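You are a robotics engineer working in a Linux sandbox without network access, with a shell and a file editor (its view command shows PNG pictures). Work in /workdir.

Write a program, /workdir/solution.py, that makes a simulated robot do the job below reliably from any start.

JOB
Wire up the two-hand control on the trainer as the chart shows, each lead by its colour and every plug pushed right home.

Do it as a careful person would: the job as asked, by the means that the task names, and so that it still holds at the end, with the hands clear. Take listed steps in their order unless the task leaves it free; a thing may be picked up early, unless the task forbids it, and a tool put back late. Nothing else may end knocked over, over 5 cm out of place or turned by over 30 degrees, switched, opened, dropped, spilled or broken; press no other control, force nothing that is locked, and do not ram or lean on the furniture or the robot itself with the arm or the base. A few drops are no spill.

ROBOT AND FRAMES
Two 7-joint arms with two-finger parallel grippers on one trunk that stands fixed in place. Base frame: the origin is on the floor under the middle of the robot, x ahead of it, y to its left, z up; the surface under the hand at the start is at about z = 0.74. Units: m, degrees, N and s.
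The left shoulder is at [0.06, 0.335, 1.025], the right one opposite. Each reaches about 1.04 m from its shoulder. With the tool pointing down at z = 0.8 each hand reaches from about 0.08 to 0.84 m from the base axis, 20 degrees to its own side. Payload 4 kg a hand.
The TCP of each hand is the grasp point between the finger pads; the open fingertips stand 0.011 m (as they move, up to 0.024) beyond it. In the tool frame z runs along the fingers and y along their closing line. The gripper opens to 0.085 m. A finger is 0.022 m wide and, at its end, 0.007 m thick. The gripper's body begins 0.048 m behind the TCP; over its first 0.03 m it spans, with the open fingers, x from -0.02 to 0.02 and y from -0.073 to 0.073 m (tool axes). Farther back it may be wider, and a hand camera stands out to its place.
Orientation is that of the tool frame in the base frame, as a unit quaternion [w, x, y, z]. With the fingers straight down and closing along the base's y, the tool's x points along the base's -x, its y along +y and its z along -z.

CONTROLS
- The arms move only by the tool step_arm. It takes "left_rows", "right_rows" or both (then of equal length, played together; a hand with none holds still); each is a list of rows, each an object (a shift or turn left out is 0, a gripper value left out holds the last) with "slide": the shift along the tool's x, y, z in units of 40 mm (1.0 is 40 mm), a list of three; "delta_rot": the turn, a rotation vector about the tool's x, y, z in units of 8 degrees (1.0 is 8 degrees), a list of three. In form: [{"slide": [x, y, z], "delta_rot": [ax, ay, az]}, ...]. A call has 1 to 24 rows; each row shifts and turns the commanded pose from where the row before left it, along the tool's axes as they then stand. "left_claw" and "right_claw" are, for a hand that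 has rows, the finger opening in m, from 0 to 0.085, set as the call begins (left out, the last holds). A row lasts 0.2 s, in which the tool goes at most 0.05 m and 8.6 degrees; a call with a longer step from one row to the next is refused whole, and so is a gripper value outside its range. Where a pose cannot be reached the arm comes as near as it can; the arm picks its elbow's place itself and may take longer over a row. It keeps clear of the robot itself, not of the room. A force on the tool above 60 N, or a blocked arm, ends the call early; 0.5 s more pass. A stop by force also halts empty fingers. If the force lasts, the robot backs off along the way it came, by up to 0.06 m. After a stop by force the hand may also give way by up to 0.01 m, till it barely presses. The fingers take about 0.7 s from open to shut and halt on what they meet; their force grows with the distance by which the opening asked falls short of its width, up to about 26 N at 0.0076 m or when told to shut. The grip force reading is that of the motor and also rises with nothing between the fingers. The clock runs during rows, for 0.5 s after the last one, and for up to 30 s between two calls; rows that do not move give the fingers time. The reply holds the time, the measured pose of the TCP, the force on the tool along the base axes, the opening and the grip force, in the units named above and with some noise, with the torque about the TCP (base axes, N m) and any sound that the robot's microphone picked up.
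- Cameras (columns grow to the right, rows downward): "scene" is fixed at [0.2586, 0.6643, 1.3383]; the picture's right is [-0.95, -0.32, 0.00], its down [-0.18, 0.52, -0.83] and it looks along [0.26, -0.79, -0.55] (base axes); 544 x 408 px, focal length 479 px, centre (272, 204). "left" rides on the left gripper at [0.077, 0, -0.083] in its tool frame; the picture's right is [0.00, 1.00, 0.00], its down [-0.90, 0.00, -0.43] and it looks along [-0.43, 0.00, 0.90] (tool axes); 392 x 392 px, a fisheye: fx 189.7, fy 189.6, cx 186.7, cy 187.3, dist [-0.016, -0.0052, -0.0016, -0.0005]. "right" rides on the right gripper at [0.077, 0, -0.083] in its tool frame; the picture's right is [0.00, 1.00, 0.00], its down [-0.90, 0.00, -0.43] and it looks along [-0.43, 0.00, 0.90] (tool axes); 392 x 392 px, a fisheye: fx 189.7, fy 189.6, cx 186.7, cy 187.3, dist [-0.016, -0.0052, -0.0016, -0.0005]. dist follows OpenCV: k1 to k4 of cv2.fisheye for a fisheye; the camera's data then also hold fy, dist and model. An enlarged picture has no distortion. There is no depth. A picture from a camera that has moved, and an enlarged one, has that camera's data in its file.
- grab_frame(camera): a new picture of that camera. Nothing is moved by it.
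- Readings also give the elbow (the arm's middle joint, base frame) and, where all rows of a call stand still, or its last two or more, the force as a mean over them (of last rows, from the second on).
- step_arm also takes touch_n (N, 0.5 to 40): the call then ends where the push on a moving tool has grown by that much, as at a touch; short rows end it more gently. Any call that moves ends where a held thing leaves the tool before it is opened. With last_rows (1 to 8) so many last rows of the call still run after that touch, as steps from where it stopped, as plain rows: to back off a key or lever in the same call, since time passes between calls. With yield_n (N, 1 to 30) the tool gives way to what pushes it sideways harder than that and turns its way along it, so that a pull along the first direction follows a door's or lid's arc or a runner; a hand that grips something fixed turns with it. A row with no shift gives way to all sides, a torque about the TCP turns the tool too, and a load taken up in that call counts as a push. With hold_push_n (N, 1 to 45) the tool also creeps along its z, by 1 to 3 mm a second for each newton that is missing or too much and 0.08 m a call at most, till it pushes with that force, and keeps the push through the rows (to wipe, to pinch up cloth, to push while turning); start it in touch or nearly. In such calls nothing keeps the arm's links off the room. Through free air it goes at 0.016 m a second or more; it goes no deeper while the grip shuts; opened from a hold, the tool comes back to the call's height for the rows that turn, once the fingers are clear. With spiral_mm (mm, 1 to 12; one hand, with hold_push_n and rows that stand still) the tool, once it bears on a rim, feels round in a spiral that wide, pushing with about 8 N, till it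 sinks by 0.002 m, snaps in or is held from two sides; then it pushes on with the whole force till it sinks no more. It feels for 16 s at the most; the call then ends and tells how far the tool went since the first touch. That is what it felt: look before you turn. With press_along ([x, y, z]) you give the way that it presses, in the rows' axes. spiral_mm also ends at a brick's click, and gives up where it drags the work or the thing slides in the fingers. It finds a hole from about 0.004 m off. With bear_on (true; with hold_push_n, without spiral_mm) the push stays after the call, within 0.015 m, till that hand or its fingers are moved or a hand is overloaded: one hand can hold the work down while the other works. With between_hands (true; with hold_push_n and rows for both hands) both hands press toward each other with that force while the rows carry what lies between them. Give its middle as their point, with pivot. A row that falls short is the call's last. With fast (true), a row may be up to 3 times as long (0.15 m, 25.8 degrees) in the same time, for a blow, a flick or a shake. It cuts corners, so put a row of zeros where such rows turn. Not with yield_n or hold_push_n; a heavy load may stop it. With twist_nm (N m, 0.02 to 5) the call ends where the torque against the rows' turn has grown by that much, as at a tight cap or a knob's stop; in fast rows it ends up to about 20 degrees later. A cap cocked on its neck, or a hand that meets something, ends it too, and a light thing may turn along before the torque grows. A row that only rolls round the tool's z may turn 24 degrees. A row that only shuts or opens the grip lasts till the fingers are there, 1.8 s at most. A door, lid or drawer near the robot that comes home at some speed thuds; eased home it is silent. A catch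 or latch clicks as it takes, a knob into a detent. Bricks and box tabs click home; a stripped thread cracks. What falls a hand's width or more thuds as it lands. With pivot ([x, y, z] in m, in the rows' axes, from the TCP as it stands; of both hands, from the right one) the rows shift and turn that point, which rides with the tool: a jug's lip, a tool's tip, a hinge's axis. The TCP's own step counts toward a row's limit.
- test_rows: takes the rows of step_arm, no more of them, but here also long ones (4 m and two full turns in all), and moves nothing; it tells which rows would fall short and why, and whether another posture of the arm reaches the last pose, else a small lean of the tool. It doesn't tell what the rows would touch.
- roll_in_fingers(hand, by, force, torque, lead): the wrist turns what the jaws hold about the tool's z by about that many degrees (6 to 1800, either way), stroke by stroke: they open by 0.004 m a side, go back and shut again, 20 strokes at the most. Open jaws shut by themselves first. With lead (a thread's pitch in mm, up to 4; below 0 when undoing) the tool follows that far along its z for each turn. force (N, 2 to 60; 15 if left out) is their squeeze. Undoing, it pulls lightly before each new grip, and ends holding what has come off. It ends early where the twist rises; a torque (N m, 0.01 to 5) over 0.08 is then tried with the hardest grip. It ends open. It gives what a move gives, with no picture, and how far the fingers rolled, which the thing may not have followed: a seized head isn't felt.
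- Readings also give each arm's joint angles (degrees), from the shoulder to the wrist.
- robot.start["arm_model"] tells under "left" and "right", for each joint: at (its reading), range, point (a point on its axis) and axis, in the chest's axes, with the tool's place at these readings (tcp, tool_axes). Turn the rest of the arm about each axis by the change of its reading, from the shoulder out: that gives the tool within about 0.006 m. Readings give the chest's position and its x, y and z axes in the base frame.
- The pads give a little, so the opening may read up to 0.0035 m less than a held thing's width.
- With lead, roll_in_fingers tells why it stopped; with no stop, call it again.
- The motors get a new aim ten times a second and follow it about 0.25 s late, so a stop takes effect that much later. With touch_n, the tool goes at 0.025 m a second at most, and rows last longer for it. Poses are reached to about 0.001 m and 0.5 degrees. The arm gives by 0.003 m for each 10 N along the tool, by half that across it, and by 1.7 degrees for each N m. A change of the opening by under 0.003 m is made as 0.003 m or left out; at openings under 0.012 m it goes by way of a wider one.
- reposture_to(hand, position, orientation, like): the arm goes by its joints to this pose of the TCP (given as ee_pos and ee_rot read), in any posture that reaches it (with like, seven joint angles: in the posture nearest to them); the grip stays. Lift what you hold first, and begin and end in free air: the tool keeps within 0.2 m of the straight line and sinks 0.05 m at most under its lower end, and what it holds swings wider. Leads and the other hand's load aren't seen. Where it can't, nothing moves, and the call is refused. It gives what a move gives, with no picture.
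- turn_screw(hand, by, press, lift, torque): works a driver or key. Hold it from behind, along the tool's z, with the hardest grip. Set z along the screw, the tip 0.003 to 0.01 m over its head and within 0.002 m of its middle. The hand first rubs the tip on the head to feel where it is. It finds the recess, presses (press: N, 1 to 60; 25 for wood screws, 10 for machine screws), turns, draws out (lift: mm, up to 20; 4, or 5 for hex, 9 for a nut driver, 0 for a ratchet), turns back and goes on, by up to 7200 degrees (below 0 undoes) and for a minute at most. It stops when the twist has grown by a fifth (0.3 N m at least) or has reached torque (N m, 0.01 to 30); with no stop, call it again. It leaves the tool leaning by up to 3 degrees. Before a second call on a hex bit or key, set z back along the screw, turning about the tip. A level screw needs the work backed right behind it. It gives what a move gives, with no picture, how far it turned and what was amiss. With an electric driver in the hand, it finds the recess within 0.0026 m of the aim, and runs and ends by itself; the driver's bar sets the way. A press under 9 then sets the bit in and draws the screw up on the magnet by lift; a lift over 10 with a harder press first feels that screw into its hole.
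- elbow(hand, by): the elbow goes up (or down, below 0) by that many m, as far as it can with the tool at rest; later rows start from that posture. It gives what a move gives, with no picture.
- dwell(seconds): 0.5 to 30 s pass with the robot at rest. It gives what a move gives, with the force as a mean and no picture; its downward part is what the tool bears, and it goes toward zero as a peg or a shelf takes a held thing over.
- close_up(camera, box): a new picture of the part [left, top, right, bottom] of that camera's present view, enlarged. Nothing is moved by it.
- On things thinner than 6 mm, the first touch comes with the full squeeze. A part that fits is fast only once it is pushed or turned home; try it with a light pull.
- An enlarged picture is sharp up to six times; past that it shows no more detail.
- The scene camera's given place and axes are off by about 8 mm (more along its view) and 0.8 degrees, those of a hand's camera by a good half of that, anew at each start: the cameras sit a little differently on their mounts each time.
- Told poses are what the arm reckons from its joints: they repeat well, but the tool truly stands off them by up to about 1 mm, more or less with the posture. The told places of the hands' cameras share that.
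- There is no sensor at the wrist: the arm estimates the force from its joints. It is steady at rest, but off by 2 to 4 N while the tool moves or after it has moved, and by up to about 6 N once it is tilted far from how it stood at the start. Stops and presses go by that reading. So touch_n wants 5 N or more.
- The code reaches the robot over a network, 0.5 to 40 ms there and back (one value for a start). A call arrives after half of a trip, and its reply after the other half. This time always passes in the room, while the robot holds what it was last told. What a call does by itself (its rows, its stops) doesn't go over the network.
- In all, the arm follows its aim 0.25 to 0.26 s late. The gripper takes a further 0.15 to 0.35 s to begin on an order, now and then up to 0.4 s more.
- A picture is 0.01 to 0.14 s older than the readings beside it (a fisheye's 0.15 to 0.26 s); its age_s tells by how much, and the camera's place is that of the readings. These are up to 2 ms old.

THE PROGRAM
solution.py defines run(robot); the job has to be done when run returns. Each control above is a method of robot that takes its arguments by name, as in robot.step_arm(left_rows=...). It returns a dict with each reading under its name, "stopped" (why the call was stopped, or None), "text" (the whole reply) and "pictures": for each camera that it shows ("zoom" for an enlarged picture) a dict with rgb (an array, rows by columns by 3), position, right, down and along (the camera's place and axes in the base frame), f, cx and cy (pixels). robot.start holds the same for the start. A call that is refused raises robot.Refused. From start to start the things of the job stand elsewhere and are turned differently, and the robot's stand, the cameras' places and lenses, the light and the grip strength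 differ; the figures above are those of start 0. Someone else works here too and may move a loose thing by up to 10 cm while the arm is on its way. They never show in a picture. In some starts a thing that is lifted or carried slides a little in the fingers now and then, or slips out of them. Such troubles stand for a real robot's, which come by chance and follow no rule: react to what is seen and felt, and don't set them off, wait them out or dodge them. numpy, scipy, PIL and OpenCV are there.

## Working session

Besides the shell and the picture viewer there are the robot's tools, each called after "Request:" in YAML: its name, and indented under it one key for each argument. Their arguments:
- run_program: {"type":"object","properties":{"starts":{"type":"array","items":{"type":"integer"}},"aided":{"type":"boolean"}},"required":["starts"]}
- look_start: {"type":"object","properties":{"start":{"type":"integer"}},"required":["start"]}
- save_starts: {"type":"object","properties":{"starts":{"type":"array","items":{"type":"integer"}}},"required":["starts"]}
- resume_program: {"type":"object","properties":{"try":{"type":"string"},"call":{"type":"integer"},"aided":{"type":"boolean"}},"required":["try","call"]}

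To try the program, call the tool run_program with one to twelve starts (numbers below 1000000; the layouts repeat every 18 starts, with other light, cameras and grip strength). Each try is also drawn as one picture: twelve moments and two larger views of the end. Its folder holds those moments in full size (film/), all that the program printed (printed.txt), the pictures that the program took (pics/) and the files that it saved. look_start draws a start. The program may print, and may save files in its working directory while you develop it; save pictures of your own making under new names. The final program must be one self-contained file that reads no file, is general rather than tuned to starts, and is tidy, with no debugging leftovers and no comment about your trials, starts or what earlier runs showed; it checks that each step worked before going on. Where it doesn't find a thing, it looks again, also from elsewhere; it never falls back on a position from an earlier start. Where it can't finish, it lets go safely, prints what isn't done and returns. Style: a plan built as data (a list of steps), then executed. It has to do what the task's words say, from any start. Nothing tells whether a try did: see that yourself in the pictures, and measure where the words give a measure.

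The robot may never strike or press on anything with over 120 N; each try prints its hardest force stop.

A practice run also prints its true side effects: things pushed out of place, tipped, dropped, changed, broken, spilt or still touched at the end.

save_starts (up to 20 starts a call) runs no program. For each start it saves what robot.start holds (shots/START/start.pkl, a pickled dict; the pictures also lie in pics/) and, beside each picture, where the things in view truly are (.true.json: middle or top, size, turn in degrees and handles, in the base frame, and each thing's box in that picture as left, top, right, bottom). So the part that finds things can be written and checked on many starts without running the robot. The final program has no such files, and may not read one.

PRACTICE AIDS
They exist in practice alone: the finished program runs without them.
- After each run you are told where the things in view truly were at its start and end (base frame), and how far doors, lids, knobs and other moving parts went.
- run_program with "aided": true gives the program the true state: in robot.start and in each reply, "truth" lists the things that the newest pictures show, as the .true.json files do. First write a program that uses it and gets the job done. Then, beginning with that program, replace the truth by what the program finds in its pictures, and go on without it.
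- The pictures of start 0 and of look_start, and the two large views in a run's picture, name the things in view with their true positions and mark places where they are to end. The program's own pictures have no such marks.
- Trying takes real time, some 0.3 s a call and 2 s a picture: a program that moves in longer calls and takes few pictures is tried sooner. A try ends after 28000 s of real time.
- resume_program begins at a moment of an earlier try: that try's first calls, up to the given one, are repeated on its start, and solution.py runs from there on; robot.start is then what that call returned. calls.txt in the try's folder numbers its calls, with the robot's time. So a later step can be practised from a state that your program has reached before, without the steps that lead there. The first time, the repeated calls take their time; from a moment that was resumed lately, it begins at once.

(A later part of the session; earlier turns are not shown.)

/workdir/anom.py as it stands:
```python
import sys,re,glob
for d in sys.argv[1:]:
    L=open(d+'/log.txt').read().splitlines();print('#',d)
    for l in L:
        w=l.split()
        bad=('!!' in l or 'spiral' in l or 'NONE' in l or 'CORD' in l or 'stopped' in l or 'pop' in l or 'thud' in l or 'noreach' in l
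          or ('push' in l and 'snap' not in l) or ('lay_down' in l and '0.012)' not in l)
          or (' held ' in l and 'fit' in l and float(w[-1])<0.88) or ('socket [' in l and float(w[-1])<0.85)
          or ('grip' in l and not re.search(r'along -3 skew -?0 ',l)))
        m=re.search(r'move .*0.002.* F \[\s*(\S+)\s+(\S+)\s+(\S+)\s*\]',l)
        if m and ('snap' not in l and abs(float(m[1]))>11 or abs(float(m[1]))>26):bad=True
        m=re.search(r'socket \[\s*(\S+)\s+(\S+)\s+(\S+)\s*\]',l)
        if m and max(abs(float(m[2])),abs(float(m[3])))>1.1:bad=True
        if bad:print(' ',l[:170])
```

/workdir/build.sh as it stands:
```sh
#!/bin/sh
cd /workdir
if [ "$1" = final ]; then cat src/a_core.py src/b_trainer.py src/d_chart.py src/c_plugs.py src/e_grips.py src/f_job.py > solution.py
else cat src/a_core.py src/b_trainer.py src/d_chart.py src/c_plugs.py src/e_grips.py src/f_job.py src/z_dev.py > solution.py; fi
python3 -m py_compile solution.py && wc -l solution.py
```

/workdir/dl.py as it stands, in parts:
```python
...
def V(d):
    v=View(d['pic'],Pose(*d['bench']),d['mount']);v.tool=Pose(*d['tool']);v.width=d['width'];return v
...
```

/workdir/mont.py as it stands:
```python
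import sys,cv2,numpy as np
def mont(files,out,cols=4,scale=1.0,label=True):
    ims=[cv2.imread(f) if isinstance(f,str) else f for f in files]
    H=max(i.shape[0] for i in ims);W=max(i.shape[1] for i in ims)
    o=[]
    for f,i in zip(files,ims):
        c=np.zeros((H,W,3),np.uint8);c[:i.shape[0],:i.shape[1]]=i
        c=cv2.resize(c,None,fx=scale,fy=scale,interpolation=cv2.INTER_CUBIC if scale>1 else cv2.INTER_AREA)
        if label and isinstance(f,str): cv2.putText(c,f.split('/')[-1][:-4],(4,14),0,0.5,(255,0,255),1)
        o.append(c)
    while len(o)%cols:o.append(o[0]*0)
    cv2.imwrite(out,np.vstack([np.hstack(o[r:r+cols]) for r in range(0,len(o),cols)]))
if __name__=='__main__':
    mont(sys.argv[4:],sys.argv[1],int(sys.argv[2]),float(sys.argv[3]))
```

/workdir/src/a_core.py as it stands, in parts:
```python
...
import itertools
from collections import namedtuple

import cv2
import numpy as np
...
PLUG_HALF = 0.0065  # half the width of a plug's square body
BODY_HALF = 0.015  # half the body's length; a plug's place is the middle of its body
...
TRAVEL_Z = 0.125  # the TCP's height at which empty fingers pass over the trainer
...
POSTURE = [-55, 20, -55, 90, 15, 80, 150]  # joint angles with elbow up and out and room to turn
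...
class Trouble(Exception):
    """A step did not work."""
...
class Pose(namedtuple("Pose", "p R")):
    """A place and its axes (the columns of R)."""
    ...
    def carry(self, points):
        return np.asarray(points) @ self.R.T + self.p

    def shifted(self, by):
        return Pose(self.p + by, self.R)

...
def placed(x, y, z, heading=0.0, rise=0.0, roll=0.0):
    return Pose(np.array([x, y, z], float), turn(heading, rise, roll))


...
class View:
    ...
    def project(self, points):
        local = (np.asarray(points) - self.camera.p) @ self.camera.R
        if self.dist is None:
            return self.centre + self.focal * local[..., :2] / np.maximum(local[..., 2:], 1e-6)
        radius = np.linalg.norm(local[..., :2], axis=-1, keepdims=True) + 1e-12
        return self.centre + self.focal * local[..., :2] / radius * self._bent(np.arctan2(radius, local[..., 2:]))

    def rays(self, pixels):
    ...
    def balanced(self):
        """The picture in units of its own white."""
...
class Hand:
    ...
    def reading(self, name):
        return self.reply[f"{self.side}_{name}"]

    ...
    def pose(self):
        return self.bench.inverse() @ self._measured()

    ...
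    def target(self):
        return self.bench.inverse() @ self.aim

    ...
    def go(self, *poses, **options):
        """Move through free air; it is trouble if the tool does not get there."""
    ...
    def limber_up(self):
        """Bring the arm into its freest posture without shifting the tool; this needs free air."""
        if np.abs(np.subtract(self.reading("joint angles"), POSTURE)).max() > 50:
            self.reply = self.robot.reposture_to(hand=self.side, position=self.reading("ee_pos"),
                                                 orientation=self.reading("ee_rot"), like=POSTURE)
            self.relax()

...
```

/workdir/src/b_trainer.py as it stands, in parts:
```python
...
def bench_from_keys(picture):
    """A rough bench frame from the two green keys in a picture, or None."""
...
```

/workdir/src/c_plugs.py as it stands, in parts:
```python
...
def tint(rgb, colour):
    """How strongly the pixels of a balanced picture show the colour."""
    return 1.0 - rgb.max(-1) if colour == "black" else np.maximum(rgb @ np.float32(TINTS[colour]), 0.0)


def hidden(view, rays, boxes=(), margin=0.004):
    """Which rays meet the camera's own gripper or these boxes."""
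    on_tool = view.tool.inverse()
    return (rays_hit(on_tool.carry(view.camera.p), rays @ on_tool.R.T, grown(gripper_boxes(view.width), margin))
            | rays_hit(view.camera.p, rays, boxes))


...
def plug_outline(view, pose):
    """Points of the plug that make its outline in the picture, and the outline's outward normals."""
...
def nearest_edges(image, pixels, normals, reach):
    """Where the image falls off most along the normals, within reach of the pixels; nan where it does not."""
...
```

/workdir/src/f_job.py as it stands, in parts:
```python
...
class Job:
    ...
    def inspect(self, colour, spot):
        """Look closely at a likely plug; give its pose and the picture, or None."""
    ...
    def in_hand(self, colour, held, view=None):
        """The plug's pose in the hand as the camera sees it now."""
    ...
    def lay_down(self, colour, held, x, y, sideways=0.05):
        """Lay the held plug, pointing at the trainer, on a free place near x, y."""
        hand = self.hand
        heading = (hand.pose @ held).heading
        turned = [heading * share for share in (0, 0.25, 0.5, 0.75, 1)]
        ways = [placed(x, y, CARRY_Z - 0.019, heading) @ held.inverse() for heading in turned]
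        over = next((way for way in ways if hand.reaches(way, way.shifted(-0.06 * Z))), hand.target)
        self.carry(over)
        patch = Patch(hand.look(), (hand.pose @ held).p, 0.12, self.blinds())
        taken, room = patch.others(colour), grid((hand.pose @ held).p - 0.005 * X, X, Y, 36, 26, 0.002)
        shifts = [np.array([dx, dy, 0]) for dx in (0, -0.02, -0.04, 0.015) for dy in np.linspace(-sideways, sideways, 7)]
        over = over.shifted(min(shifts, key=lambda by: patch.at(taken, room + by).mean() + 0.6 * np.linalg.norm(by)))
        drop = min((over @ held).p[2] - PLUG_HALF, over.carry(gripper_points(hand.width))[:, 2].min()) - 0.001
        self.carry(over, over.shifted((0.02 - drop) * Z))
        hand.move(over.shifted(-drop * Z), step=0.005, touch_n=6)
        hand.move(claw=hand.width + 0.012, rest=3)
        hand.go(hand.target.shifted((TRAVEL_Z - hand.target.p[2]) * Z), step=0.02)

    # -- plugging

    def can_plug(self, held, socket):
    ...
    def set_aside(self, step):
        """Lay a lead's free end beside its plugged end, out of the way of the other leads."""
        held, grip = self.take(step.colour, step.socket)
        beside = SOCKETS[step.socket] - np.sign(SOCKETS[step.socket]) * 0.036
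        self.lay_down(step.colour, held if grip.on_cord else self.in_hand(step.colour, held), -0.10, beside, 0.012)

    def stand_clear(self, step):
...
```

```bash
cd /workdir && python3 anom.py $(ls -d runs/*_start109 runs/*_start11[0-7]) | cut -c1-150
```

```text
# runs/026_start109
  [90] grip left (-174.0,-70.1,6.4 h-28.4 r1.1) along -3 skew -10 lean -1 roll -0 w 33 z 25.7 
# runs/026_start110
  [337] grip left (39.1,261.8,6.7 h18.5 r-0.7) along -3 skew 20 lean -15 roll -1 w 38 z 28.3 
  [356] lay_down (-0.09, np.float64(0.26239525889785703))
# runs/026_start111
  [472]   socket [-0.1  0.6 -0.2] 0.79
# runs/026_start112
# runs/026_start113
  [364] grip left (23.7,236.3,6.5 h9.9 r-0.2) along -45 skew -0 lean 10 roll 0 w 20 z 25.8 CORD
  [383] lay_down (-0.13, np.float64(0.22771037102974528))
# runs/026_start114
  [94] grip left (-55.5,31.3,6.3 h47.6 r1.6) along -3 skew -10 lean -2 roll 4 w 33 z 25.7 
# runs/026_start115
  [146] grip right (-70.4,-151.8,6.4 h-22.1 r1.4) along -3 skew -10 lean -1 roll 0 w 33 z 25.7 
  [167]   fit v34 blue held (3.7,1.0,-20.0 h0.0 r0.1) 0.86
  [215]   fit v44 blue held (4.0,1.3,-20.2 h0.9 r-0.0) 0.85
# runs/026_start116
  [236] grip right (-75.4,15.5,7.9 h27.0 r-3.3) along -3 skew -10 lean 3 roll 2 w 33 z 25.7 
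  [369] grip left (11.5,263.8,6.6 h12.6 r-0.1) along -3 skew 20 lean -15 roll 0 w 38 z 28.3 
  [386] lay_down (-0.09, np.float64(0.2645098584087408))
  [426]   socket [-0.   0.1  1.8] 1.00
# runs/026_start117
  [68]   fit v17 black held (3.1,0.8,-19.8 h-0.4 r0.3) 0.83
  [72]   fit v18 black held (2.9,0.9,-20.0 h-0.2 r0.4) 0.83
  [117]   fit v25 black held (2.8,1.4,-19.9 h0.0 r0.1) 0.81
  [323]   socket [-0.1  0.4 -0.2] 0.84
```

```bash
cd /workdir && python3 - <<'EOF'
s=open('src/a_core.py').read()
def rep(a,b):
    global s
    assert s.count(a)==1,(s.count(a),a)
    s=s.replace(a,b)
rep('''            self.reply = self.robot.reposture_to(hand=self.side, position=self.reading("ee_pos"),
                                                 orientation=self.reading("ee_rot"), like=POSTURE)
''','''            with suppress(self.robot.Refused):
                self.reply = self.robot.reposture_to(hand=self.side, position=self.reading("ee_pos"),
                                                     orientation=self.reading("ee_rot"), like=POSTURE)
''')
rep("from collections import namedtuple\n","from collections import namedtuple\nfrom contextlib import suppress\n")
rep("Bring the arm into its freest posture without shifting the tool; this needs free air.","Bring the arm into its freest posture, if it can, without shifting the tool; this needs free air.")
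open('src/a_core.py','w').write(s)
s=open('src/f_job.py').read()
rep('''on a free place near x, y."""''','''on a free place near x, y; give its pose there."""''')
rep('''        hand.go(hand.target.shifted((TRAVEL_Z - hand.target.p[2]) * Z), step=0.02)

''','''        hand.go(hand.target.shifted((TRAVEL_Z - hand.target.p[2]) * Z), step=0.02)
        return placed(*(over @ held).p[:2], PLUG_HALF, (over @ held).heading)

''')
rep('''        self.lay_down(step.colour, held if grip.on_cord else self.in_hand(step.colour, held), -0.10, beside, 0.012)
''','''        laid = self.lay_down(step.colour, held if grip.on_cord else self.in_hand(step.colour, held), -0.10, beside, 0.012)
        if not self.inspect(step.colour, laid):
            raise Trouble(f"the {step.colour} plug does not lie where it was put")
''')
open('src/f_job.py','w').write(s)
EOF
./build.sh
```

```text
1318 solution.py
```

Request:
save_starts:
  starts: [200,201,202,203,204,205,206,207,208,209,210,211,212,213,214,215,216,217,218,219]

```text
shots/200: start.pkl, pics/000_scene.true.json, pics/000_right.true.json, pics/000_left.true.json
shots/201: start.pkl, pics/000_scene.true.json, pics/000_right.true.json, pics/000_left.true.json
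shots/202: start.pkl, pics/000_scene.true.json, pics/000_right.true.json, pics/000_left.true.json
shots/203: start.pkl, pics/000_scene.true.json, pics/000_right.true.json, pics/000_left.true.json
shots/204: start.pkl, pics/000_scene.true.json, pics/000_right.true.json, pics/000_left.true.json
shots/205: start.pkl, pics/000_scene.true.json, pics/000_right.true.json, pics/000_left.true.json
shots/206: start.pkl, pics/000_scene.true.json, pics/000_right.true.json, pics/000_left.true.json
shots/207: start.pkl, pics/000_scene.true.json, pics/000_right.true.json, pics/000_left.true.json
shots/208: start.pkl, pics/000_scene.true.json, pics/000_right.true.json, pics/000_left.true.json
shots/209: start.pkl, pics/000_scene.true.json, pics/000_right.true.json, pics/000_left.true.json
shots/210: start.pkl, pics/000_scene.true.json, pics/000_right.true.json, pics/000_left.true.json
shots/211: start.pkl, pics/000_scene.true.json, pics/000_right.true.json, pics/000_left.true.json
shots/212: start.pkl, pics/000_scene.true.json, pics/000_right.true.json, pics/000_left.true.json
shots/213: start.pkl, pics/000_scene.true.json, pics/000_right.true.json, pics/000_left.true.json
shots/214: start.pkl, pics/000_scene.true.json, pics/000_right.true.json, pics/000_left.true.json
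shots/215: start.pkl, pics/000_scene.true.json, pics/000_right.true.json, pics/000_left.true.json
shots/216: start.pkl, pics/000_scene.true.json, pics/000_right.true.json, pics/000_left.true.json
shots/217: start.pkl, pics/000_scene.true.json, pics/000_right.true.json, pics/000_left.true.json
shots/218: start.pkl, pics/000_scene.true.json, pics/000_right.true.json, pics/000_left.true.json
shots/219: start.pkl, pics/000_scene.true.json, pics/000_right.true.json, pics/000_left.true.json
```

Request:
save_starts:
  starts: [220,221,222,223,224,225,226,227,228,229,230,231,232,233,234,235,236,237,238,239]

```text
shots/220: start.pkl, pics/000_scene.true.json, pics/000_right.true.json, pics/000_left.true.json
shots/221: start.pkl, pics/000_scene.true.json, pics/000_right.true.json, pics/000_left.true.json
shots/222: start.pkl, pics/000_scene.true.json, pics/000_right.true.json, pics/000_left.true.json
shots/223: start.pkl, pics/000_scene.true.json, pics/000_right.true.json, pics/000_left.true.json
shots/224: start.pkl, pics/000_scene.true.json, pics/000_right.true.json, pics/000_left.true.json
shots/225: start.pkl, pics/000_scene.true.json, pics/000_right.true.json, pics/000_left.true.json
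shots/226: start.pkl, pics/000_scene.true.json, pics/000_right.true.json, pics/000_left.true.json
shots/227: start.pkl, pics/000_scene.true.json, pics/000_right.true.json, pics/000_left.true.json
shots/228: start.pkl, pics/000_scene.true.json, pics/000_right.true.json, pics/000_left.true.json
shots/229: start.pkl, pics/000_scene.true.json, pics/000_right.true.json, pics/000_left.true.json
shots/230: start.pkl, pics/000_scene.true.json, pics/000_right.true.json, pics/000_left.true.json
shots/231: start.pkl, pics/000_scene.true.json, pics/000_right.true.json, pics/000_left.true.json
shots/232: start.pkl, pics/000_scene.true.json, pics/000_right.true.json, pics/000_left.true.json
shots/233: start.pkl, pics/000_scene.true.json, pics/000_right.true.json, pics/000_left.true.json
shots/234: start.pkl, pics/000_scene.true.json, pics/000_right.true.json, pics/000_left.true.json
shots/235: start.pkl, pics/000_scene.true.json, pics/000_right.true.json, pics/000_left.true.json
shots/236: start.pkl, pics/000_scene.true.json, pics/000_right.true.json, pics/000_left.true.json
shots/237: start.pkl, pics/000_scene.true.json, pics/000_right.true.json, pics/000_left.true.json
shots/238: start.pkl, pics/000_scene.true.json, pics/000_right.true.json, pics/000_left.true.json
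shots/239: start.pkl, pics/000_scene.true.json, pics/000_right.true.json, pics/000_left.true.json
```

Request:
save_starts:
  starts: [240,241,242,243,244,245,246,247,248,249,250,251,252,253,254,255,256,257,258,259]

```text
shots/240: start.pkl, pics/000_scene.true.json, pics/000_right.true.json, pics/000_left.true.json
shots/241: start.pkl, pics/000_scene.true.json, pics/000_right.true.json, pics/000_left.true.json
shots/242: start.pkl, pics/000_scene.true.json, pics/000_right.true.json, pics/000_left.true.json
shots/243: start.pkl, pics/000_scene.true.json, pics/000_right.true.json, pics/000_left.true.json
shots/244: start.pkl, pics/000_scene.true.json, pics/000_right.true.json, pics/000_left.true.json
shots/245: start.pkl, pics/000_scene.true.json, pics/000_right.true.json, pics/000_left.true.json
shots/246: start.pkl, pics/000_scene.true.json, pics/000_right.true.json, pics/000_left.true.json
shots/247: start.pkl, pics/000_scene.true.json, pics/000_right.true.json, pics/000_left.true.json
shots/248: start.pkl, pics/000_scene.true.json, pics/000_right.true.json, pics/000_left.true.json
shots/249: start.pkl, pics/000_scene.true.json, pics/000_right.true.json, pics/000_left.true.json
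shots/250: start.pkl, pics/000_scene.true.json, pics/000_right.true.json, pics/000_left.true.json
shots/251: start.pkl, pics/000_scene.true.json, pics/000_right.true.json, pics/000_left.true.json
shots/252: start.pkl, pics/000_scene.true.json, pics/000_right.true.json, pics/000_left.true.json
shots/253: start.pkl, pics/000_scene.true.json, pics/000_right.true.json, pics/000_left.true.json
shots/254: start.pkl, pics/000_scene.true.json, pics/000_right.true.json, pics/000_left.true.json
shots/255: start.pkl, pics/000_scene.true.json, pics/000_right.true.json, pics/000_left.true.json
shots/256: start.pkl, pics/000_scene.true.json, pics/000_right.true.json, pics/000_left.true.json
shots/257: start.pkl, pics/000_scene.true.json, pics/000_right.true.json, pics/000_left.true.json
shots/258: start.pkl, pics/000_scene.true.json, pics/000_right.true.json, pics/000_left.true.json
shots/259: start.pkl, pics/000_scene.true.json, pics/000_right.true.json, pics/000_left.true.json
```

Request:
save_starts:
  starts: [260,261,262,263,264,265,266,267,268,269,270,271,272,273,274,275,276,277,278,279]

```text
shots/260: start.pkl, pics/000_scene.true.json, pics/000_right.true.json, pics/000_left.true.json
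shots/261: start.pkl, pics/000_scene.true.json, pics/000_right.true.json, pics/000_left.true.json
shots/262: start.pkl, pics/000_scene.true.json, pics/000_right.true.json, pics/000_left.true.json
shots/263: start.pkl, pics/000_scene.true.json, pics/000_right.true.json, pics/000_left.true.json
shots/264: start.pkl, pics/000_scene.true.json, pics/000_right.true.json, pics/000_left.true.json
shots/265: start.pkl, pics/000_scene.true.json, pics/000_right.true.json, pics/000_left.true.json
shots/266: start.pkl, pics/000_scene.true.json, pics/000_right.true.json, pics/000_left.true.json
shots/267: start.pkl, pics/000_scene.true.json, pics/000_right.true.json, pics/000_left.true.json
shots/268: start.pkl, pics/000_scene.true.json, pics/000_right.true.json, pics/000_left.true.json
shots/269: start.pkl, pics/000_scene.true.json, pics/000_right.true.json, pics/000_left.true.json
shots/270: start.pkl, pics/000_scene.true.json, pics/000_right.true.json, pics/000_left.true.json
shots/271: start.pkl, pics/000_scene.true.json, pics/000_right.true.json, pics/000_left.true.json
shots/272: start.pkl, pics/000_scene.true.json, pics/000_right.true.json, pics/000_left.true.json
shots/273: start.pkl, pics/000_scene.true.json, pics/000_right.true.json, pics/000_left.true.json
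shots/274: start.pkl, pics/000_scene.true.json, pics/000_right.true.json, pics/000_left.true.json
shots/275: start.pkl, pics/000_scene.true.json, pics/000_right.true.json, pics/000_left.true.json
shots/276: start.pkl, pics/000_scene.true.json, pics/000_right.true.json, pics/000_left.true.json
shots/277: start.pkl, pics/000_scene.true.json, pics/000_right.true.json, pics/000_left.true.json
shots/278: start.pkl, pics/000_scene.true.json, pics/000_right.true.json, pics/000_left.true.json
shots/279: start.pkl, pics/000_scene.true.json, pics/000_right.true.json, pics/000_left.true.json
```

```bash
cd /workdir && cat > t33.py <<'EOF'
exec(open('dl.py').read())
rows=[]
for n in [58]+list(range(200,280)):
    st=pickle.load(open(f'shots/{n}/start.pkl','rb'))
    found=[bench_from_keys(st['pictures'][c]) is not None for c in ('left','right','scene')]
    if not any(found):print('no keys',n)
    for c in ('left','right'):
        rgb=st['pictures'][c]['rgb'].astype(np.float32)
        top=rgb.max(-1);pale=rgb[(top-rgb.min(-1)<0.4*top)&(top>12)];l=pale.sum(-1);lo,hi=np.percentile(l,[84,94]);w=pale[(l>=lo)&(l<=hi)].mean(0)
        g=rgb.mean(-1)/w.mean()
        m=np.zeros(g.shape,np.uint8);cv2.circle(m,(187,187),170,1,-1);m=m>0
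        g1=np.hypot(*np.gradient(cv2.GaussianBlur(g,(0,0),0.5)));g2=np.hypot(*np.gradient(cv2.GaussianBlur(g,(0,0),2)))
        e=m&(g2>np.percentile(g2[m],97));sharp=g1[e].mean()/g2[e].mean()
        flat=m&(g2<np.percentile(g2[m],30))&(g>0.7);noise=(g-cv2.GaussianBlur(g,(0,0),2))[flat].std()
        dark=np.percentile(g[m],4)
        rows.append((n,c,w.mean(),w[0]/w[1],w[2]/w[1],sharp,noise*100,dark,(top[m]>=254).mean()))
names=['white','r/g','b/g','sharp','noise','dark','clip']
A=np.array([r[2:] for r in rows])
print('58:',[np.round(a,2).tolist() for a in A[:2]])
for i,k in enumerate(names):
    o=np.argsort(A[:,i]);print(k,'med %.2f'%np.median(A[:,i]),'low',[(rows[j][0],rows[j][1][0],round(float(A[j,i]),2)) for j in o[:4]],'high',[(rows[j][0],rows[j][1][0],round(float(A[j,i]),2)) for j in o[-4:]])
EOF
python3 t33.py
```

```text
58: [[210.1, 0.98, 0.9, 1.62, 0.67, 0.11, 0.01], [199.84, 0.97, 0.96, 1.72, 0.58, 0.1, 0.0]]
white med 203.77 low [(214, 'l', 150.99), (247, 'l', 161.67), (232, 'l', 164.45), (214, 'r', 167.71)] high [(203, 'l', 254.41), (202, 'r', 254.72), (220, 'r', 254.73), (211, 'r', 255.0)]
r/g med 1.01 low [(242, 'l', 0.93), (230, 'r', 0.93), (261, 'r', 0.94), (279, 'l', 0.95)] high [(243, 'l', 1.07), (256, 'l', 1.08), (248, 'r', 1.1), (273, 'r', 1.1)]
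b/g med 0.94 low [(217, 'r', 0.86), (204, 'l', 0.87), (273, 'r', 0.87), (256, 'l', 0.87)] high [(202, 'r', 1.0), (220, 'r', 1.0), (279, 'l', 1.0), (211, 'r', 1.0)]
sharp med 1.73 low [(240, 'r', 1.52), (258, 'r', 1.52), (210, 'r', 1.53), (269, 'r', 1.56)] high [(216, 'l', 1.94), (225, 'l', 1.94), (253, 'l', 1.95), (243, 'r', 2.03)]
noise med 0.70 low [(211, 'r', 0.22), (220, 'r', 0.36), (226, 'r', 0.39), (258, 'r', 0.45)] high [(207, 'r', 1.32), (261, 'l', 1.39), (212, 'r', 1.42), (243, 'r', 1.49)]
dark med 0.11 low [(275, 'r', 0.06), (279, 'r', 0.08), (237, 'r', 0.08), (255, 'r', 0.08)] high [(225, 'r', 0.14), (226, 'l', 0.14), (209, 'l', 0.15), (211, 'r', 0.16)]
clip med 0.00 low [(58, 'r', 0.0), (200, 'l', 0.0), (202, 'l', 0.0), (201, 'r', 0.0)] high [(226, 'r', 0.29), (203, 'l', 0.41), (202, 'r', 0.43), (211, 'r', 0.56)]
```

Request:
run_program:
  starts: [211,202,203,220,214,240,258,243,273]

```text
start 211: the program ran to its end; ended at 500 s after 357 calls; force stops 0; side effects: none; picture: runs/031_start211/film.png
truly, at the start (base frame, m): red patch lead middle [0.403, 0.299, 0.743]; red patch plug middle [0.474, 0.245, 0.746], turned -101.0 degrees; red patch plug middle [0.49, 0.323, 0.746], turned -101.0 degrees; black patch lead middle [0.355, 0.086, 0.743]; black patch plug middle [0.464, 0.17, 0.746], turned -99.0 degrees; black patch plug middle [0.433, -0.028, 0.746], turned -99.0 degrees; yellow patch lead middle [0.374, -0.236, 0.743]; yellow patch plug middle [0.441, -0.295, 0.746], turned -106.0 degrees; yellow patch plug middle [0.463, -0.218, 0.746], turned -106.0 degrees; blue patch lead middle [0.336, -0.123, 0.743]; blue patch plug middle [0.419, -0.143, 0.746], turned -83.0 degrees; blue patch plug middle [0.411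, -0.084, 0.746], turned -83.0 degrees; right trainer key middle [0.575, -0.118, 0.822], slid to -0.0 (shut 0.0, open 0.004); wiring chart middle [0.721, -0.08, 0.873], turned -88.0 degrees; left trainer key middle [0.575, 0.177, 0.822], slid to -0.0 (shut 0.0, open 0.004)
truly, at the end (base frame, m): red patch lead middle [0.43, 0.152, 0.77]; red patch plug middle [0.507, 0.092, 0.78], turned -90.0 degrees; red patch plug middle [0.507, 0.213, 0.78], turned -90.0 degrees; black patch lead middle [0.419, 0.031, 0.762]; black patch plug middle [0.507, 0.141, 0.78], turned -90.0 degrees; black patch plug middle [0.507, -0.082, 0.779], turned -90.0 degrees; yellow patch lead middle [0.431, -0.092, 0.767]; yellow patch plug middle [0.507, -0.154, 0.78], turned -90.0 degrees; yellow patch plug middle [0.507, -0.032, 0.78], turned -90.0 degrees; blue patch lead middle [0.428, 0.031, 0.77]; blue patch plug middle [0.507, 0.004, 0.78], turned -90.0 degrees; blue patch plug middle [0.507, 0.056, 0.78], turned -90.0 degrees; left trainer key middle [0.575, 0.177, 0.822], slid to -0.0 (shut 0.0, open 0.004); right trainer key middle [0.575, -0.118, 0.822], slid to -0.0 (shut 0.0, open 0.004); wiring chart middle [0.721, -0.08, 0.873], turned -88.0 degrees
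truly, parts that move: right trainer key slides from 0 (shut) to 4 (open) mm: -0 at the start, -0 to -0 on the way, -0 at the end; left trainer key slides from 0 (shut) to 4 (open) mm: -0 at the start, -0 to -0 on the way, -0 at the end
seated 8 views 88 real 962 s

start 202: the program ran to its end; ended at 470 s after 348 calls; force stops 0; side effects: none; picture: runs/031_start202/film.png
truly, at the start (base frame, m): red patch lead middle [0.251, 0.248, 0.743]; red patch plug middle [0.295, 0.169, 0.746], turned -124.0 degrees; red patch plug middle [0.34, 0.235, 0.746], turned -125.0 degrees; black patch lead middle [0.267, -0.013, 0.742]; black patch plug middle [0.316, 0.115, 0.746], turned -68.0 degrees; black patch plug middle [0.392, -0.07, 0.746], turned -68.0 degrees; yellow patch lead middle [0.311, -0.309, 0.743]; yellow patch plug middle [0.393, -0.346, 0.746], turned -88.0 degrees; yellow patch plug middle [0.391, -0.266, 0.746], turned -88.0 degrees; blue patch lead middle [0.282, -0.223, 0.743]; blue patch plug middle [0.366, -0.228, 0.746], turned -73.0 degrees; blue patch plug middle [0.348, -0.171, 0.746], turned -73.0 degrees; right trainer key middle [0.525, -0.217, 0.822], slid to -0.0 (shut 0.0, open 0.004); left trainer key middle [0.525, 0.078, 0.822], slid to -0.0 (shut 0.0, open 0.004); wiring chart middle [0.741, -0.087, 0.873], turned -71.0 degrees
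truly, at the end (base frame, m): red patch lead middle [0.38, 0.052, 0.77]; red patch plug middle [0.457, -0.008, 0.78], turned -90.0 degrees; red patch plug middle [0.457, 0.114, 0.78], turned -90.0 degrees; black patch lead middle [0.369, -0.069, 0.762]; black patch plug middle [0.457, 0.042, 0.78], turned -90.0 degrees; black patch plug middle [0.457, -0.181, 0.78], turned -90.0 degrees; yellow patch lead middle [0.381, -0.192, 0.768]; yellow patch plug middle [0.457, -0.253, 0.78], turned -90.0 degrees; yellow patch plug middle [0.457, -0.132, 0.78], turned -90.0 degrees; blue patch lead middle [0.378, -0.069, 0.77]; blue patch plug middle [0.457, -0.096, 0.78], turned -90.0 degrees; blue patch plug middle [0.457, -0.044, 0.78], turned -90.0 degrees; right trainer key middle [0.525, -0.217, 0.822], slid to -0.0 (shut 0.0, open 0.004); left trainer key middle [0.525, 0.078, 0.822], slid to -0.0 (shut 0.0, open 0.004); wiring chart middle [0.741, -0.087, 0.873], turned -71.0 degrees
truly, parts that move: right trainer key slides from 0 (shut) to 4 (open) mm: -0 at the start, -0 to -0 on the way, -0 at the end; left trainer key slides from 0 (shut) to 4 (open) mm: -0 at the start, -0 to -0 on the way, -0 at the end
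seated 8 views 87 real 872 s

start 203: the program ran to its end; ended at 569 s after 403 calls; force stops 0; side effects: none; picture: runs/031_start203/film.png
truly, at the start (base frame, m): red patch lead middle [0.559, 0.292, 0.743]; red patch plug middle [0.645, 0.267, 0.746], turned -80.0 degrees; red patch plug middle [0.632, 0.346, 0.746], turned -80.0 degrees; black patch lead middle [0.448, 0.12, 0.743]; black patch plug middle [0.561, 0.199, 0.746], turned -102.0 degrees; black patch plug middle [0.52, 0.003, 0.746], turned -102.0 degrees; yellow patch lead middle [0.603, -0.289, 0.743]; yellow patch plug middle [0.674, -0.344, 0.746], turned -101.0 degrees; yellow patch plug middle [0.69, -0.265, 0.746], turned -101.0 degrees; blue patch lead middle [0.471, -0.147, 0.743]; blue patch plug middle [0.553, -0.125, 0.746], turned -55.0 degrees; blue patch plug middle [0.518, -0.077, 0.746], turned -55.0 degrees; right trainer key middle [0.675, -0.117, 0.822], slid to -0.0 (shut 0.0, open 0.004); left trainer key middle [0.675, 0.178, 0.822], slid to -0.0 (shut 0.0, open 0.004)
truly, at the end (base frame, m): red patch lead middle [0.53, 0.152, 0.769]; red patch plug middle [0.607, 0.092, 0.78], turned -90.0 degrees; red patch plug middle [0.607, 0.214, 0.78], turned -90.0 degrees; black patch lead middle [0.519, 0.031, 0.762]; black patch plug middle [0.607, 0.142, 0.78], turned -90.0 degrees; black patch plug middle [0.607, -0.081, 0.78], turned -90.0 degrees; yellow patch lead middle [0.531, -0.091, 0.767]; yellow patch plug middle [0.607, -0.153, 0.78], turned -91.0 degrees; yellow patch plug middle [0.607, -0.032, 0.78], turned -90.0 degrees; blue patch lead middle [0.528, 0.031, 0.771]; blue patch plug middle [0.607, 0.004, 0.78], turned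 -90.0 degrees; blue patch plug middle [0.607, 0.056, 0.78], turned -90.0 degrees; left trainer key middle [0.675, 0.178, 0.822], slid to -0.0 (shut 0.0, open 0.004); right trainer key middle [0.675, -0.117, 0.822], slid to -0.0 (shut 0.0, open 0.004)
truly, parts that move: right trainer key slides from 0 (shut) to 4 (open) mm: -0 at the start, -0 to -0 on the way, -0 at the end; left trainer key slides from 0 (shut) to 4 (open) mm: -0 at the start, -0 to -0 on the way, -0 at the end
seated 8 views 102 real 1046 s

start 220: the program ran to its end; ended at 482 s after 340 calls; force stops 0; side effects: none; picture: runs/031_start220/film.png
truly, at the start (base frame, m): red patch lead middle [0.251, 0.248, 0.743]; red patch plug middle [0.295, 0.169, 0.746], turned -125.0 degrees; red patch plug middle [0.34, 0.235, 0.746], turned -125.0 degrees; black patch lead middle [0.267, -0.013, 0.742]; black patch plug middle [0.316, 0.115, 0.746], turned -68.0 degrees; black patch plug middle [0.392, -0.07, 0.746], turned -68.0 degrees; yellow patch lead middle [0.311, -0.309, 0.743]; yellow patch plug middle [0.393, -0.346, 0.746], turned -88.0 degrees; yellow patch plug middle [0.39, -0.266, 0.746], turned -88.0 degrees; blue patch lead middle [0.281, -0.223, 0.743]; blue patch plug middle [0.366, -0.228, 0.746], turned -73.0 degrees; blue patch plug middle [0.348, -0.171, 0.746], turned -73.0 degrees; left trainer key middle [0.525, 0.077, 0.822], slid to -0.0 (shut 0.0, open 0.004); right trainer key middle [0.525, -0.218, 0.822], slid to -0.0 (shut 0.0, open 0.004); wiring chart middle [0.741, -0.087, 0.873], turned -71.0 degrees
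truly, at the end (base frame, m): red patch lead middle [0.38, 0.052, 0.77]; red patch plug middle [0.457, -0.008, 0.78], turned -90.0 degrees; red patch plug middle [0.457, 0.113, 0.78], turned -90.0 degrees; black patch lead middle [0.369, -0.069, 0.762]; black patch plug middle [0.457, 0.042, 0.78], turned -90.0 degrees; black patch plug middle [0.457, -0.181, 0.78], turned -90.0 degrees; yellow patch lead middle [0.381, -0.192, 0.767]; yellow patch plug middle [0.457, -0.253, 0.78], turned -90.0 degrees; yellow patch plug middle [0.457, -0.132, 0.78], turned -90.0 degrees; blue patch lead middle [0.378, -0.069, 0.77]; blue patch plug middle [0.457, -0.096, 0.78], turned -90.0 degrees; blue patch plug middle [0.457, -0.044, 0.78], turned -90.0 degrees; right trainer key middle [0.525, -0.218, 0.822], slid to -0.0 (shut 0.0, open 0.004); left trainer key middle [0.525, 0.077, 0.822], slid to -0.0 (shut 0.0, open 0.004); wiring chart middle [0.741, -0.087, 0.873], turned -71.0 degrees
truly, parts that move: left trainer key slides from 0 (shut) to 4 (open) mm: -0 at the start, -0 to -0 on the way, -0 at the end; right trainer key slides from 0 (shut) to 4 (open) mm: -0 at the start, -0 to -0 on the way, -0 at the end
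seated 8 views 84 real 895 s

start 214: the program ran to its end; ended at 505 s after 353 calls; force stops 0; side effects: none; picture: runs/031_start214/film.png
truly, at the start (base frame, m): red patch lead middle [0.42, 0.115, 0.743]; red patch plug middle [0.5, 0.075, 0.746], turned -90.0 degrees; red patch plug middle [0.5, 0.155, 0.746], turned -90.0 degrees; black patch lead middle [0.37, -0.08, 0.742]; black patch plug middle [0.406, 0.052, 0.746], turned -62.0 degrees; black patch plug middle [0.5, -0.125, 0.746], turned -62.0 degrees; yellow patch lead middle [0.551, -0.363, 0.743]; yellow patch plug middle [0.592, -0.444, 0.746], turned -127.0 degrees; yellow patch plug middle [0.64, -0.38, 0.746], turned -127.0 degrees; blue patch lead middle [0.434, -0.25, 0.743]; blue patch plug middle [0.509, -0.291, 0.746], turned -98.0 degrees; blue patch plug middle [0.517, -0.231, 0.746], turned -98.0 degrees; right trainer key middle [0.625, -0.217, 0.822], slid to -0.0 (shut 0.0, open 0.004); left trainer key middle [0.625, 0.078, 0.822], slid to -0.0 (shut 0.0, open 0.004)
truly, at the end (base frame, m): red patch lead middle [0.48, 0.052, 0.77]; red patch plug middle [0.557, -0.008, 0.78], turned -90.0 degrees; red patch plug middle [0.557, 0.114, 0.78], turned -90.0 degrees; black patch lead middle [0.469, -0.069, 0.763]; black patch plug middle [0.557, 0.042, 0.78], turned -90.0 degrees; black patch plug middle [0.557, -0.181, 0.78], turned -90.0 degrees; yellow patch lead middle [0.481, -0.192, 0.768]; yellow patch plug middle [0.557, -0.253, 0.78], turned -90.0 degrees; yellow patch plug middle [0.557, -0.132, 0.78], turned -90.0 degrees; blue patch lead middle [0.479, -0.069, 0.77]; blue patch plug middle [0.557, -0.096, 0.78], turned -90.0 degrees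; blue patch plug middle [0.557, -0.044, 0.78], turned -90.0 degrees; right trainer key middle [0.625, -0.217, 0.822], slid to -0.0 (shut 0.0, open 0.004); left trainer key middle [0.625, 0.078, 0.822], slid to -0.0 (shut 0.0, open 0.004); wiring chart middle [0.793, -0.088, 0.873], turned -91.0 degrees
truly, parts that move: right trainer key slides from 0 (shut) to 4 (open) mm: -0 at the start, -0 to -0 on the way, -0 at the end; left trainer key slides from 0 (shut) to 4 (open) mm: -0 at the start, -0 to -0 on the way, -0 at the end
seated 8 views 87 real 980 s

start 240: the program ran to its end; ended at 484 s after 342 calls; force stops 0; side effects: none; picture: runs/031_start240/film.png
truly, at the start (base frame, m): red patch lead middle [0.507, 0.392, 0.743]; red patch plug middle [0.565, 0.323, 0.746], turned -113.0 degrees; red patch plug middle [0.597, 0.396, 0.746], turned -113.0 degrees; black patch lead middle [0.473, 0.173, 0.743]; black patch plug middle [0.569, 0.271, 0.746], turned -91.0 degrees; black patch plug middle [0.566, 0.071, 0.746], turned -91.0 degrees; yellow patch lead middle [0.587, -0.316, 0.743]; yellow patch plug middle [0.677, -0.313, 0.746], turned -62.0 degrees; yellow patch plug middle [0.64, -0.243, 0.746], turned -62.0 degrees; blue patch lead middle [0.465, -0.111, 0.743]; blue patch plug middle [0.55, -0.113, 0.746], turned -71.0 degrees; blue patch plug middle [0.53, -0.056, 0.746], turned -71.0 degrees; right trainer key middle [0.675, -0.117, 0.822], slid to -0.0 (shut 0.0, open 0.004); left trainer key middle [0.675, 0.178, 0.822], slid to -0.0 (shut 0.0, open 0.004)
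truly, at the end (base frame, m): red patch lead middle [0.53, 0.152, 0.77]; red patch plug middle [0.607, 0.092, 0.78], turned -90.0 degrees; red patch plug middle [0.607, 0.214, 0.78], turned -90.0 degrees; black patch lead middle [0.519, 0.031, 0.762]; black patch plug middle [0.607, 0.142, 0.78], turned -90.0 degrees; black patch plug middle [0.607, -0.081, 0.78], turned -90.0 degrees; yellow patch lead middle [0.531, -0.092, 0.768]; yellow patch plug middle [0.607, -0.153, 0.78], turned -90.0 degrees; yellow patch plug middle [0.607, -0.032, 0.78], turned -90.0 degrees; blue patch lead middle [0.529, 0.031, 0.769]; blue patch plug middle [0.607, 0.004, 0.779], turned -90.0 degrees; blue patch plug middle [0.607, 0.056, 0.78], turned -90.0 degrees; left trainer key middle [0.675, 0.178, 0.822], slid to -0.0 (shut 0.0, open 0.004); right trainer key middle [0.675, -0.117, 0.822], slid to -0.0 (shut 0.0, open 0.004)
truly, parts that move: right trainer key slides from 0 (shut) to 4 (open) mm: -0 at the start, -0 to -0 on the way, -0 at the end; left trainer key slides from 0 (shut) to 4 (open) mm: -0 at the start, -0 to -0 on the way, -0 at the end
seated 8 views 84 real 942 s

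start 258: the program ran to its end; ended at 521 s after 371 calls; force stops 0; side effects: none; picture: runs/031_start258/film.png
truly, at the start (base frame, m): red patch lead middle [0.507, 0.392, 0.743]; red patch plug middle [0.565, 0.323, 0.746], turned -113.0 degrees; red patch plug middle [0.597, 0.396, 0.746], turned -113.0 degrees; black patch lead middle [0.473, 0.173, 0.743]; black patch plug middle [0.569, 0.271, 0.746], turned -91.0 degrees; black patch plug middle [0.566, 0.071, 0.746], turned -91.0 degrees; yellow patch lead middle [0.587, -0.316, 0.743]; yellow patch plug middle [0.677, -0.313, 0.746], turned -62.0 degrees; yellow patch plug middle [0.64, -0.243, 0.746], turned -62.0 degrees; blue patch lead middle [0.465, -0.111, 0.743]; blue patch plug middle [0.55, -0.113, 0.746], turned -71.0 degrees; blue patch plug middle [0.53, -0.056, 0.746], turned -71.0 degrees; right trainer key middle [0.675, -0.117, 0.822], slid to -0.0 (shut 0.0, open 0.004); left trainer key middle [0.675, 0.178, 0.822], slid to -0.0 (shut 0.0, open 0.004)
truly, at the end (base frame, m): red patch lead middle [0.53, 0.152, 0.77]; red patch plug middle [0.607, 0.092, 0.78], turned -90.0 degrees; red patch plug middle [0.607, 0.214, 0.779], turned -90.0 degrees; black patch lead middle [0.519, 0.031, 0.764]; black patch plug middle [0.607, 0.142, 0.78], turned -90.0 degrees; black patch plug middle [0.607, -0.081, 0.78], turned -90.0 degrees; yellow patch lead middle [0.531, -0.092, 0.767]; yellow patch plug middle [0.607, -0.153, 0.78], turned -90.0 degrees; yellow patch plug middle [0.607, -0.032, 0.78], turned -90.0 degrees; blue patch lead middle [0.528, 0.031, 0.77]; blue patch plug middle [0.607, 0.004, 0.78], turned -90.0 degrees; blue patch plug middle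 [0.607, 0.056, 0.78], turned -90.0 degrees; left trainer key middle [0.675, 0.178, 0.822], slid to -0.0 (shut 0.0, open 0.004); right trainer key middle [0.675, -0.117, 0.822], slid to -0.0 (shut 0.0, open 0.004)
truly, parts that move: right trainer key slides from 0 (shut) to 4 (open) mm: -0 at the start, -0 to -0 on the way, -0 at the end; left trainer key slides from 0 (shut) to 4 (open) mm: -0 at the start, -0 to -0 on the way, -0 at the end
seated 8 views 92 real 1032 s

start 243: the program ran to its end; ended at 469 s after 338 calls; force stops 0; side effects: none; picture: runs/031_start243/film.png
truly, at the start (base frame, m): red patch lead middle [0.382, 0.308, 0.743]; red patch plug middle [0.472, 0.312, 0.746], turned -61.0 degrees; red patch plug middle [0.434, 0.382, 0.746], turned -61.0 degrees; black patch lead middle [0.208, 0.071, 0.742]; black patch plug middle [0.32, 0.151, 0.746], turned -101.0 degrees; black patch plug middle [0.281, -0.046, 0.746], turned -101.0 degrees; yellow patch lead middle [0.34, -0.306, 0.743]; yellow patch plug middle [0.429, -0.321, 0.746], turned -73.0 degrees; yellow patch plug middle [0.406, -0.244, 0.746], turned -73.0 degrees; blue patch lead middle [0.297, -0.097, 0.743]; blue patch plug middle [0.381, -0.089, 0.746], turned -63.0 degrees; blue patch plug middle [0.355, -0.035, 0.746], turned -63.0 degrees; left trainer key middle [0.475, 0.178, 0.822], slid to -0.0 (shut 0.0, open 0.004); right trainer key middle [0.475, -0.117, 0.822], slid to -0.0 (shut 0.0, open 0.004); wiring chart middle [0.631, -0.02, 0.873], turned -93.0 degrees
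truly, at the end (base frame, m): red patch lead middle [0.33, 0.152, 0.769]; red patch plug middle [0.407, 0.092, 0.78], turned -90.0 degrees; red patch plug middle [0.407, 0.214, 0.78], turned -90.0 degrees; black patch lead middle [0.319, 0.031, 0.762]; black patch plug middle [0.407, 0.142, 0.78], turned -90.0 degrees; black patch plug middle [0.407, -0.081, 0.78], turned -90.0 degrees; yellow patch lead middle [0.331, -0.092, 0.767]; yellow patch plug middle [0.407, -0.153, 0.78], turned -90.0 degrees; yellow patch plug middle [0.407, -0.032, 0.78], turned -90.0 degrees; blue patch lead middle [0.328, 0.031, 0.77]; blue patch plug middle [0.407, 0.004, 0.78], turned -90.0 degrees; blue patch plug middle [0.407, 0.056, 0.78], turned -90.0 degrees; left trainer key middle [0.475, 0.178, 0.822], slid to -0.0 (shut 0.0, open 0.004); right trainer key middle [0.475, -0.117, 0.822], slid to -0.0 (shut 0.0, open 0.004); wiring chart middle [0.631, -0.02, 0.873], turned -93.0 degrees
truly, parts that move: left trainer key slides from 0 (shut) to 4 (open) mm: -0 at the start, -0 to -0 on the way, -0 at the end; right trainer key slides from 0 (shut) to 4 (open) mm: -0 at the start, -0 to -0 on the way, -0 at the end
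seated 8 views 84 real 880 s

start 273: the program ran to its end; ended at 490 s after 355 calls; force stops 0; side effects: none; picture: runs/031_start273/film.png
truly, at the start (base frame, m): red patch lead middle [0.449, 0.236, 0.743]; red patch plug middle [0.533, 0.203, 0.746], turned -85.0 degrees; red patch plug middle [0.526, 0.283, 0.746], turned -85.0 degrees; black patch lead middle [0.421, 0.01, 0.742]; black patch plug middle [0.55, 0.057, 0.746], turned -117.0 degrees; black patch plug middle [0.46, -0.122, 0.746], turned -117.0 degrees; yellow patch lead middle [0.564, -0.425, 0.743]; yellow patch plug middle [0.654, -0.429, 0.746], turned -66.0 degrees; yellow patch plug middle [0.622, -0.355, 0.746], turned -66.0 degrees; blue patch lead middle [0.464, -0.167, 0.743]; blue patch plug middle [0.547, -0.183, 0.746], turned -82.0 degrees; blue patch plug middle [0.538, -0.124, 0.746], turned -82.0 degrees; right trainer key middle [0.675, -0.218, 0.822], slid to -0.0 (shut 0.0, open 0.004); left trainer key middle [0.675, 0.077, 0.822], slid to -0.0 (shut 0.0, open 0.004)
truly, at the end (base frame, m): red patch lead middle [0.53, 0.052, 0.77]; red patch plug middle [0.607, -0.008, 0.78], turned -90.0 degrees; red patch plug middle [0.607, 0.114, 0.78], turned -90.0 degrees; black patch lead middle [0.519, -0.069, 0.762]; black patch plug middle [0.607, 0.041, 0.78], turned -90.0 degrees; black patch plug middle [0.607, -0.181, 0.78], turned -90.0 degrees; yellow patch lead middle [0.531, -0.192, 0.767]; yellow patch plug middle [0.607, -0.254, 0.78], turned -90.0 degrees; yellow patch plug middle [0.607, -0.132, 0.78], turned -90.0 degrees; blue patch lead middle [0.528, -0.071, 0.77]; blue patch plug middle [0.607, -0.096, 0.78], turned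 -90.0 degrees; blue patch plug middle [0.607, -0.044, 0.78], turned -90.0 degrees; right trainer key middle [0.675, -0.218, 0.822], slid to -0.0 (shut 0.0, open 0.004); left trainer key middle [0.675, 0.077, 0.822], slid to -0.0 (shut 0.0, open 0.004)
truly, parts that move: right trainer key slides from 0 (shut) to 4 (open) mm: -0 at the start, -0 to -0 on the way, -0 at the end; left trainer key slides from 0 (shut) to 4 (open) mm: -0 at the start, -0 to -0 on the way, -0 at the end
seated 8 views 89 real 910 s
```

```bash
cd /workdir && python3 anom.py $(ls -d runs/*_start2[0-9][0-9]) | cut -c1-130 | awk '/^#/{n=0} n++<14'
```

```text
# runs/031_start202
# runs/031_start203
  [304]   socket [-0.   0.6  0.6] 0.84
  [390]   fit v71 black held (2.5,1.1,-20.8 h-0.3 r0.0) 0.80
  [394]   fit v72 black held (2.8,1.1,-20.7 h-0.3 r0.1) 0.78
  [394]   fit v72 black held (5.2,1.6,-25.0 h-0.7 r21.9) 0.82
  [427] grip left (24.9,235.7,6.8 h9.7 r0.1) along -45 skew -0 lean 10 roll 1 w 20 z 25.8 CORD
  [450] lay_down (-0.13, np.float64(0.22828297455984034))
# runs/031_start211
  [283]   socket [-0.   0.4  1.4] 1.00
  [380]   move right {'step': 0.002} (-19.7,-111.1,59.0 h0.6 r-3.6) F [-24.2  -3.8   4. ] w 0.0128  
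  [381]   move right {'step': 0.002} (-20.3,-111.1,58.5 h0.7 r-1.0) F [-24.   -2.4   1.2] w 0.0128  
# runs/031_start214
  [465]   socket [-0.   1.2  0.9] 1.00
# runs/031_start220
# runs/031_start240
  [100] grip left (-56.0,32.0,6.3 h47.1 r1.7) along -3 skew -10 lean -2 roll 3 w 33 z 25.7 
# runs/031_start243
  [154]   socket [-0.   0.6  1.2] 0.95
# runs/031_start258
  [74]   fit v17 black held (2.9,1.1,-19.8 h0.1 r-0.4) 0.80
  [80]   fit v18 black held (2.8,1.7,-19.9 h0.1 r-0.4) 0.79
  [84] lay_down (-0.09, np.float64(0.24248788416313946))
  [94]   move left {'step': 0.005, 'touch_n': 6} (-104.5,239.3,30.2 h0.7 r28.1) F [ 0.   1.1 -0.1] w 0.0129 stopped in row 6 (left
  [123]   fit v24 black held (3.1,1.5,-19.9 h0.1 r-0.4) 0.79
  [123]   fit v24 black held (2.8,1.5,-19.4 h0.1 r-1.9) 0.84
  [128]   fit v25 black held (3.2,1.4,-19.8 h0.1 r-0.1) 0.79
  [128]   socket [-0.   1.3  0.4] 0.86
  [147] grip left (-54.4,29.6,6.6 h45.4 r1.3) along -3 skew -10 lean -2 roll 3 w 33 z 25.7 
  [161]   fit v31 black held (1.6,1.5,-19.6 h0.0 r0.4) 0.86
  [207]   socket [-0.   1.   0.2] 0.76
  [436]   fit v74 red held (4.0,1.8,-19.2 h1.1 r0.3) 0.85
  [481]   socket [-0.   1.3  0.5] 0.79
# runs/031_start273
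```

```bash
cd /workdir && awk -F'[][]' '$2>=66 && $2<=100' runs/031_start258/log.txt | cut -c1-150; cat > t34.py <<'EOF'
exec(open('dl.py').read())
import sys
def held_outline(view,pose,colour):
    points, normals = plug_outline(view, pose)
    pixels = view.project(pose.carry(points))
    free = ~hidden(view, view.rays(pixels + 2 * normals), margin=0.0003)
    free &= points[:, 0] < -0.009
    free |= (points[:, 0] > BODY_HALF - 0.002) & (np.abs(points[:, 1]) < PLUG_HALF - 0.001)
    return points[free],normals[free]
ims=[]
for run,n in (('031_start258',17),('031_start258',18),('031_start203',72)):
    d=pickle.load(open(f'runs/{run}/views.pkl','rb'))[n];v=V(d)
    for f in (d['fits'][0],d['fits'][-1]):
        P=Pose(*f[2]);s=1
        im=np.clip(255*(v.rgb[...,::-1]/255.)**0.6,0,255).astype(np.uint8)
        image=cv2.GaussianBlur(tint(v.balanced(),f[0]),(0,0),1.0)
        pts,nr=held_outline(v,P,f[0]);px=v.project(P.carry(pts));sc=v.focal[0]/np.linalg.norm(P.p-v.camera.p)
        e=nearest_edges(image,px,nr,0.0007*sc);g=((px-e)*nr).sum(1)/sc
        for q,gg in zip(px,g):cv2.circle(im,tuple(np.round(q*16).astype(int)),20,(0,255,0) if abs(gg)<0.0003 else (0,0,255),-1,cv2.LINE_AA,4)
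        cv2.putText(im,'%s %d %.2f'%(run[-3:],n,f[3]),(4,14),0,0.5,(255,0,255),1);ims.append(im[:,60:332])
cv2.imwrite('v/m.png',np.hstack(ims))
EOF
python3 t34.py
```

```text
[68] held (2.7,0.0,-19.8 h0.0 r-0.2) 0.0129
[74]   fit v17 black held (2.9,1.1,-19.8 h0.1 r-0.4) 0.80
[74]   fit v17 black held (2.8,1.1,-19.6 h0.1 r-0.8) 0.90
[80]   fit v18 black held (2.8,1.7,-19.9 h0.1 r-0.4) 0.79
[80]   fit v18 black held (7.6,1.8,-19.2 h-0.5 r-28.1) 0.95
[84] lay_down (-0.09, np.float64(0.24248788416313946))
[94]   move left {'step': 0.005, 'touch_n': 6} (-104.5,239.3,30.2 h0.7 r28.1) F [ 0.   1.1 -0.1] w 0.0129 stopped in row 6 (left hand): the force on t
[100] search ('black', 1) ['(-85.9,244.4,6.5 h10.0 r0.0)', '(-51.9,38.4,6.5 h10.0 r0.0)', '(-136.9,233.4,6.5 h-170.0 r-0.0)']
```

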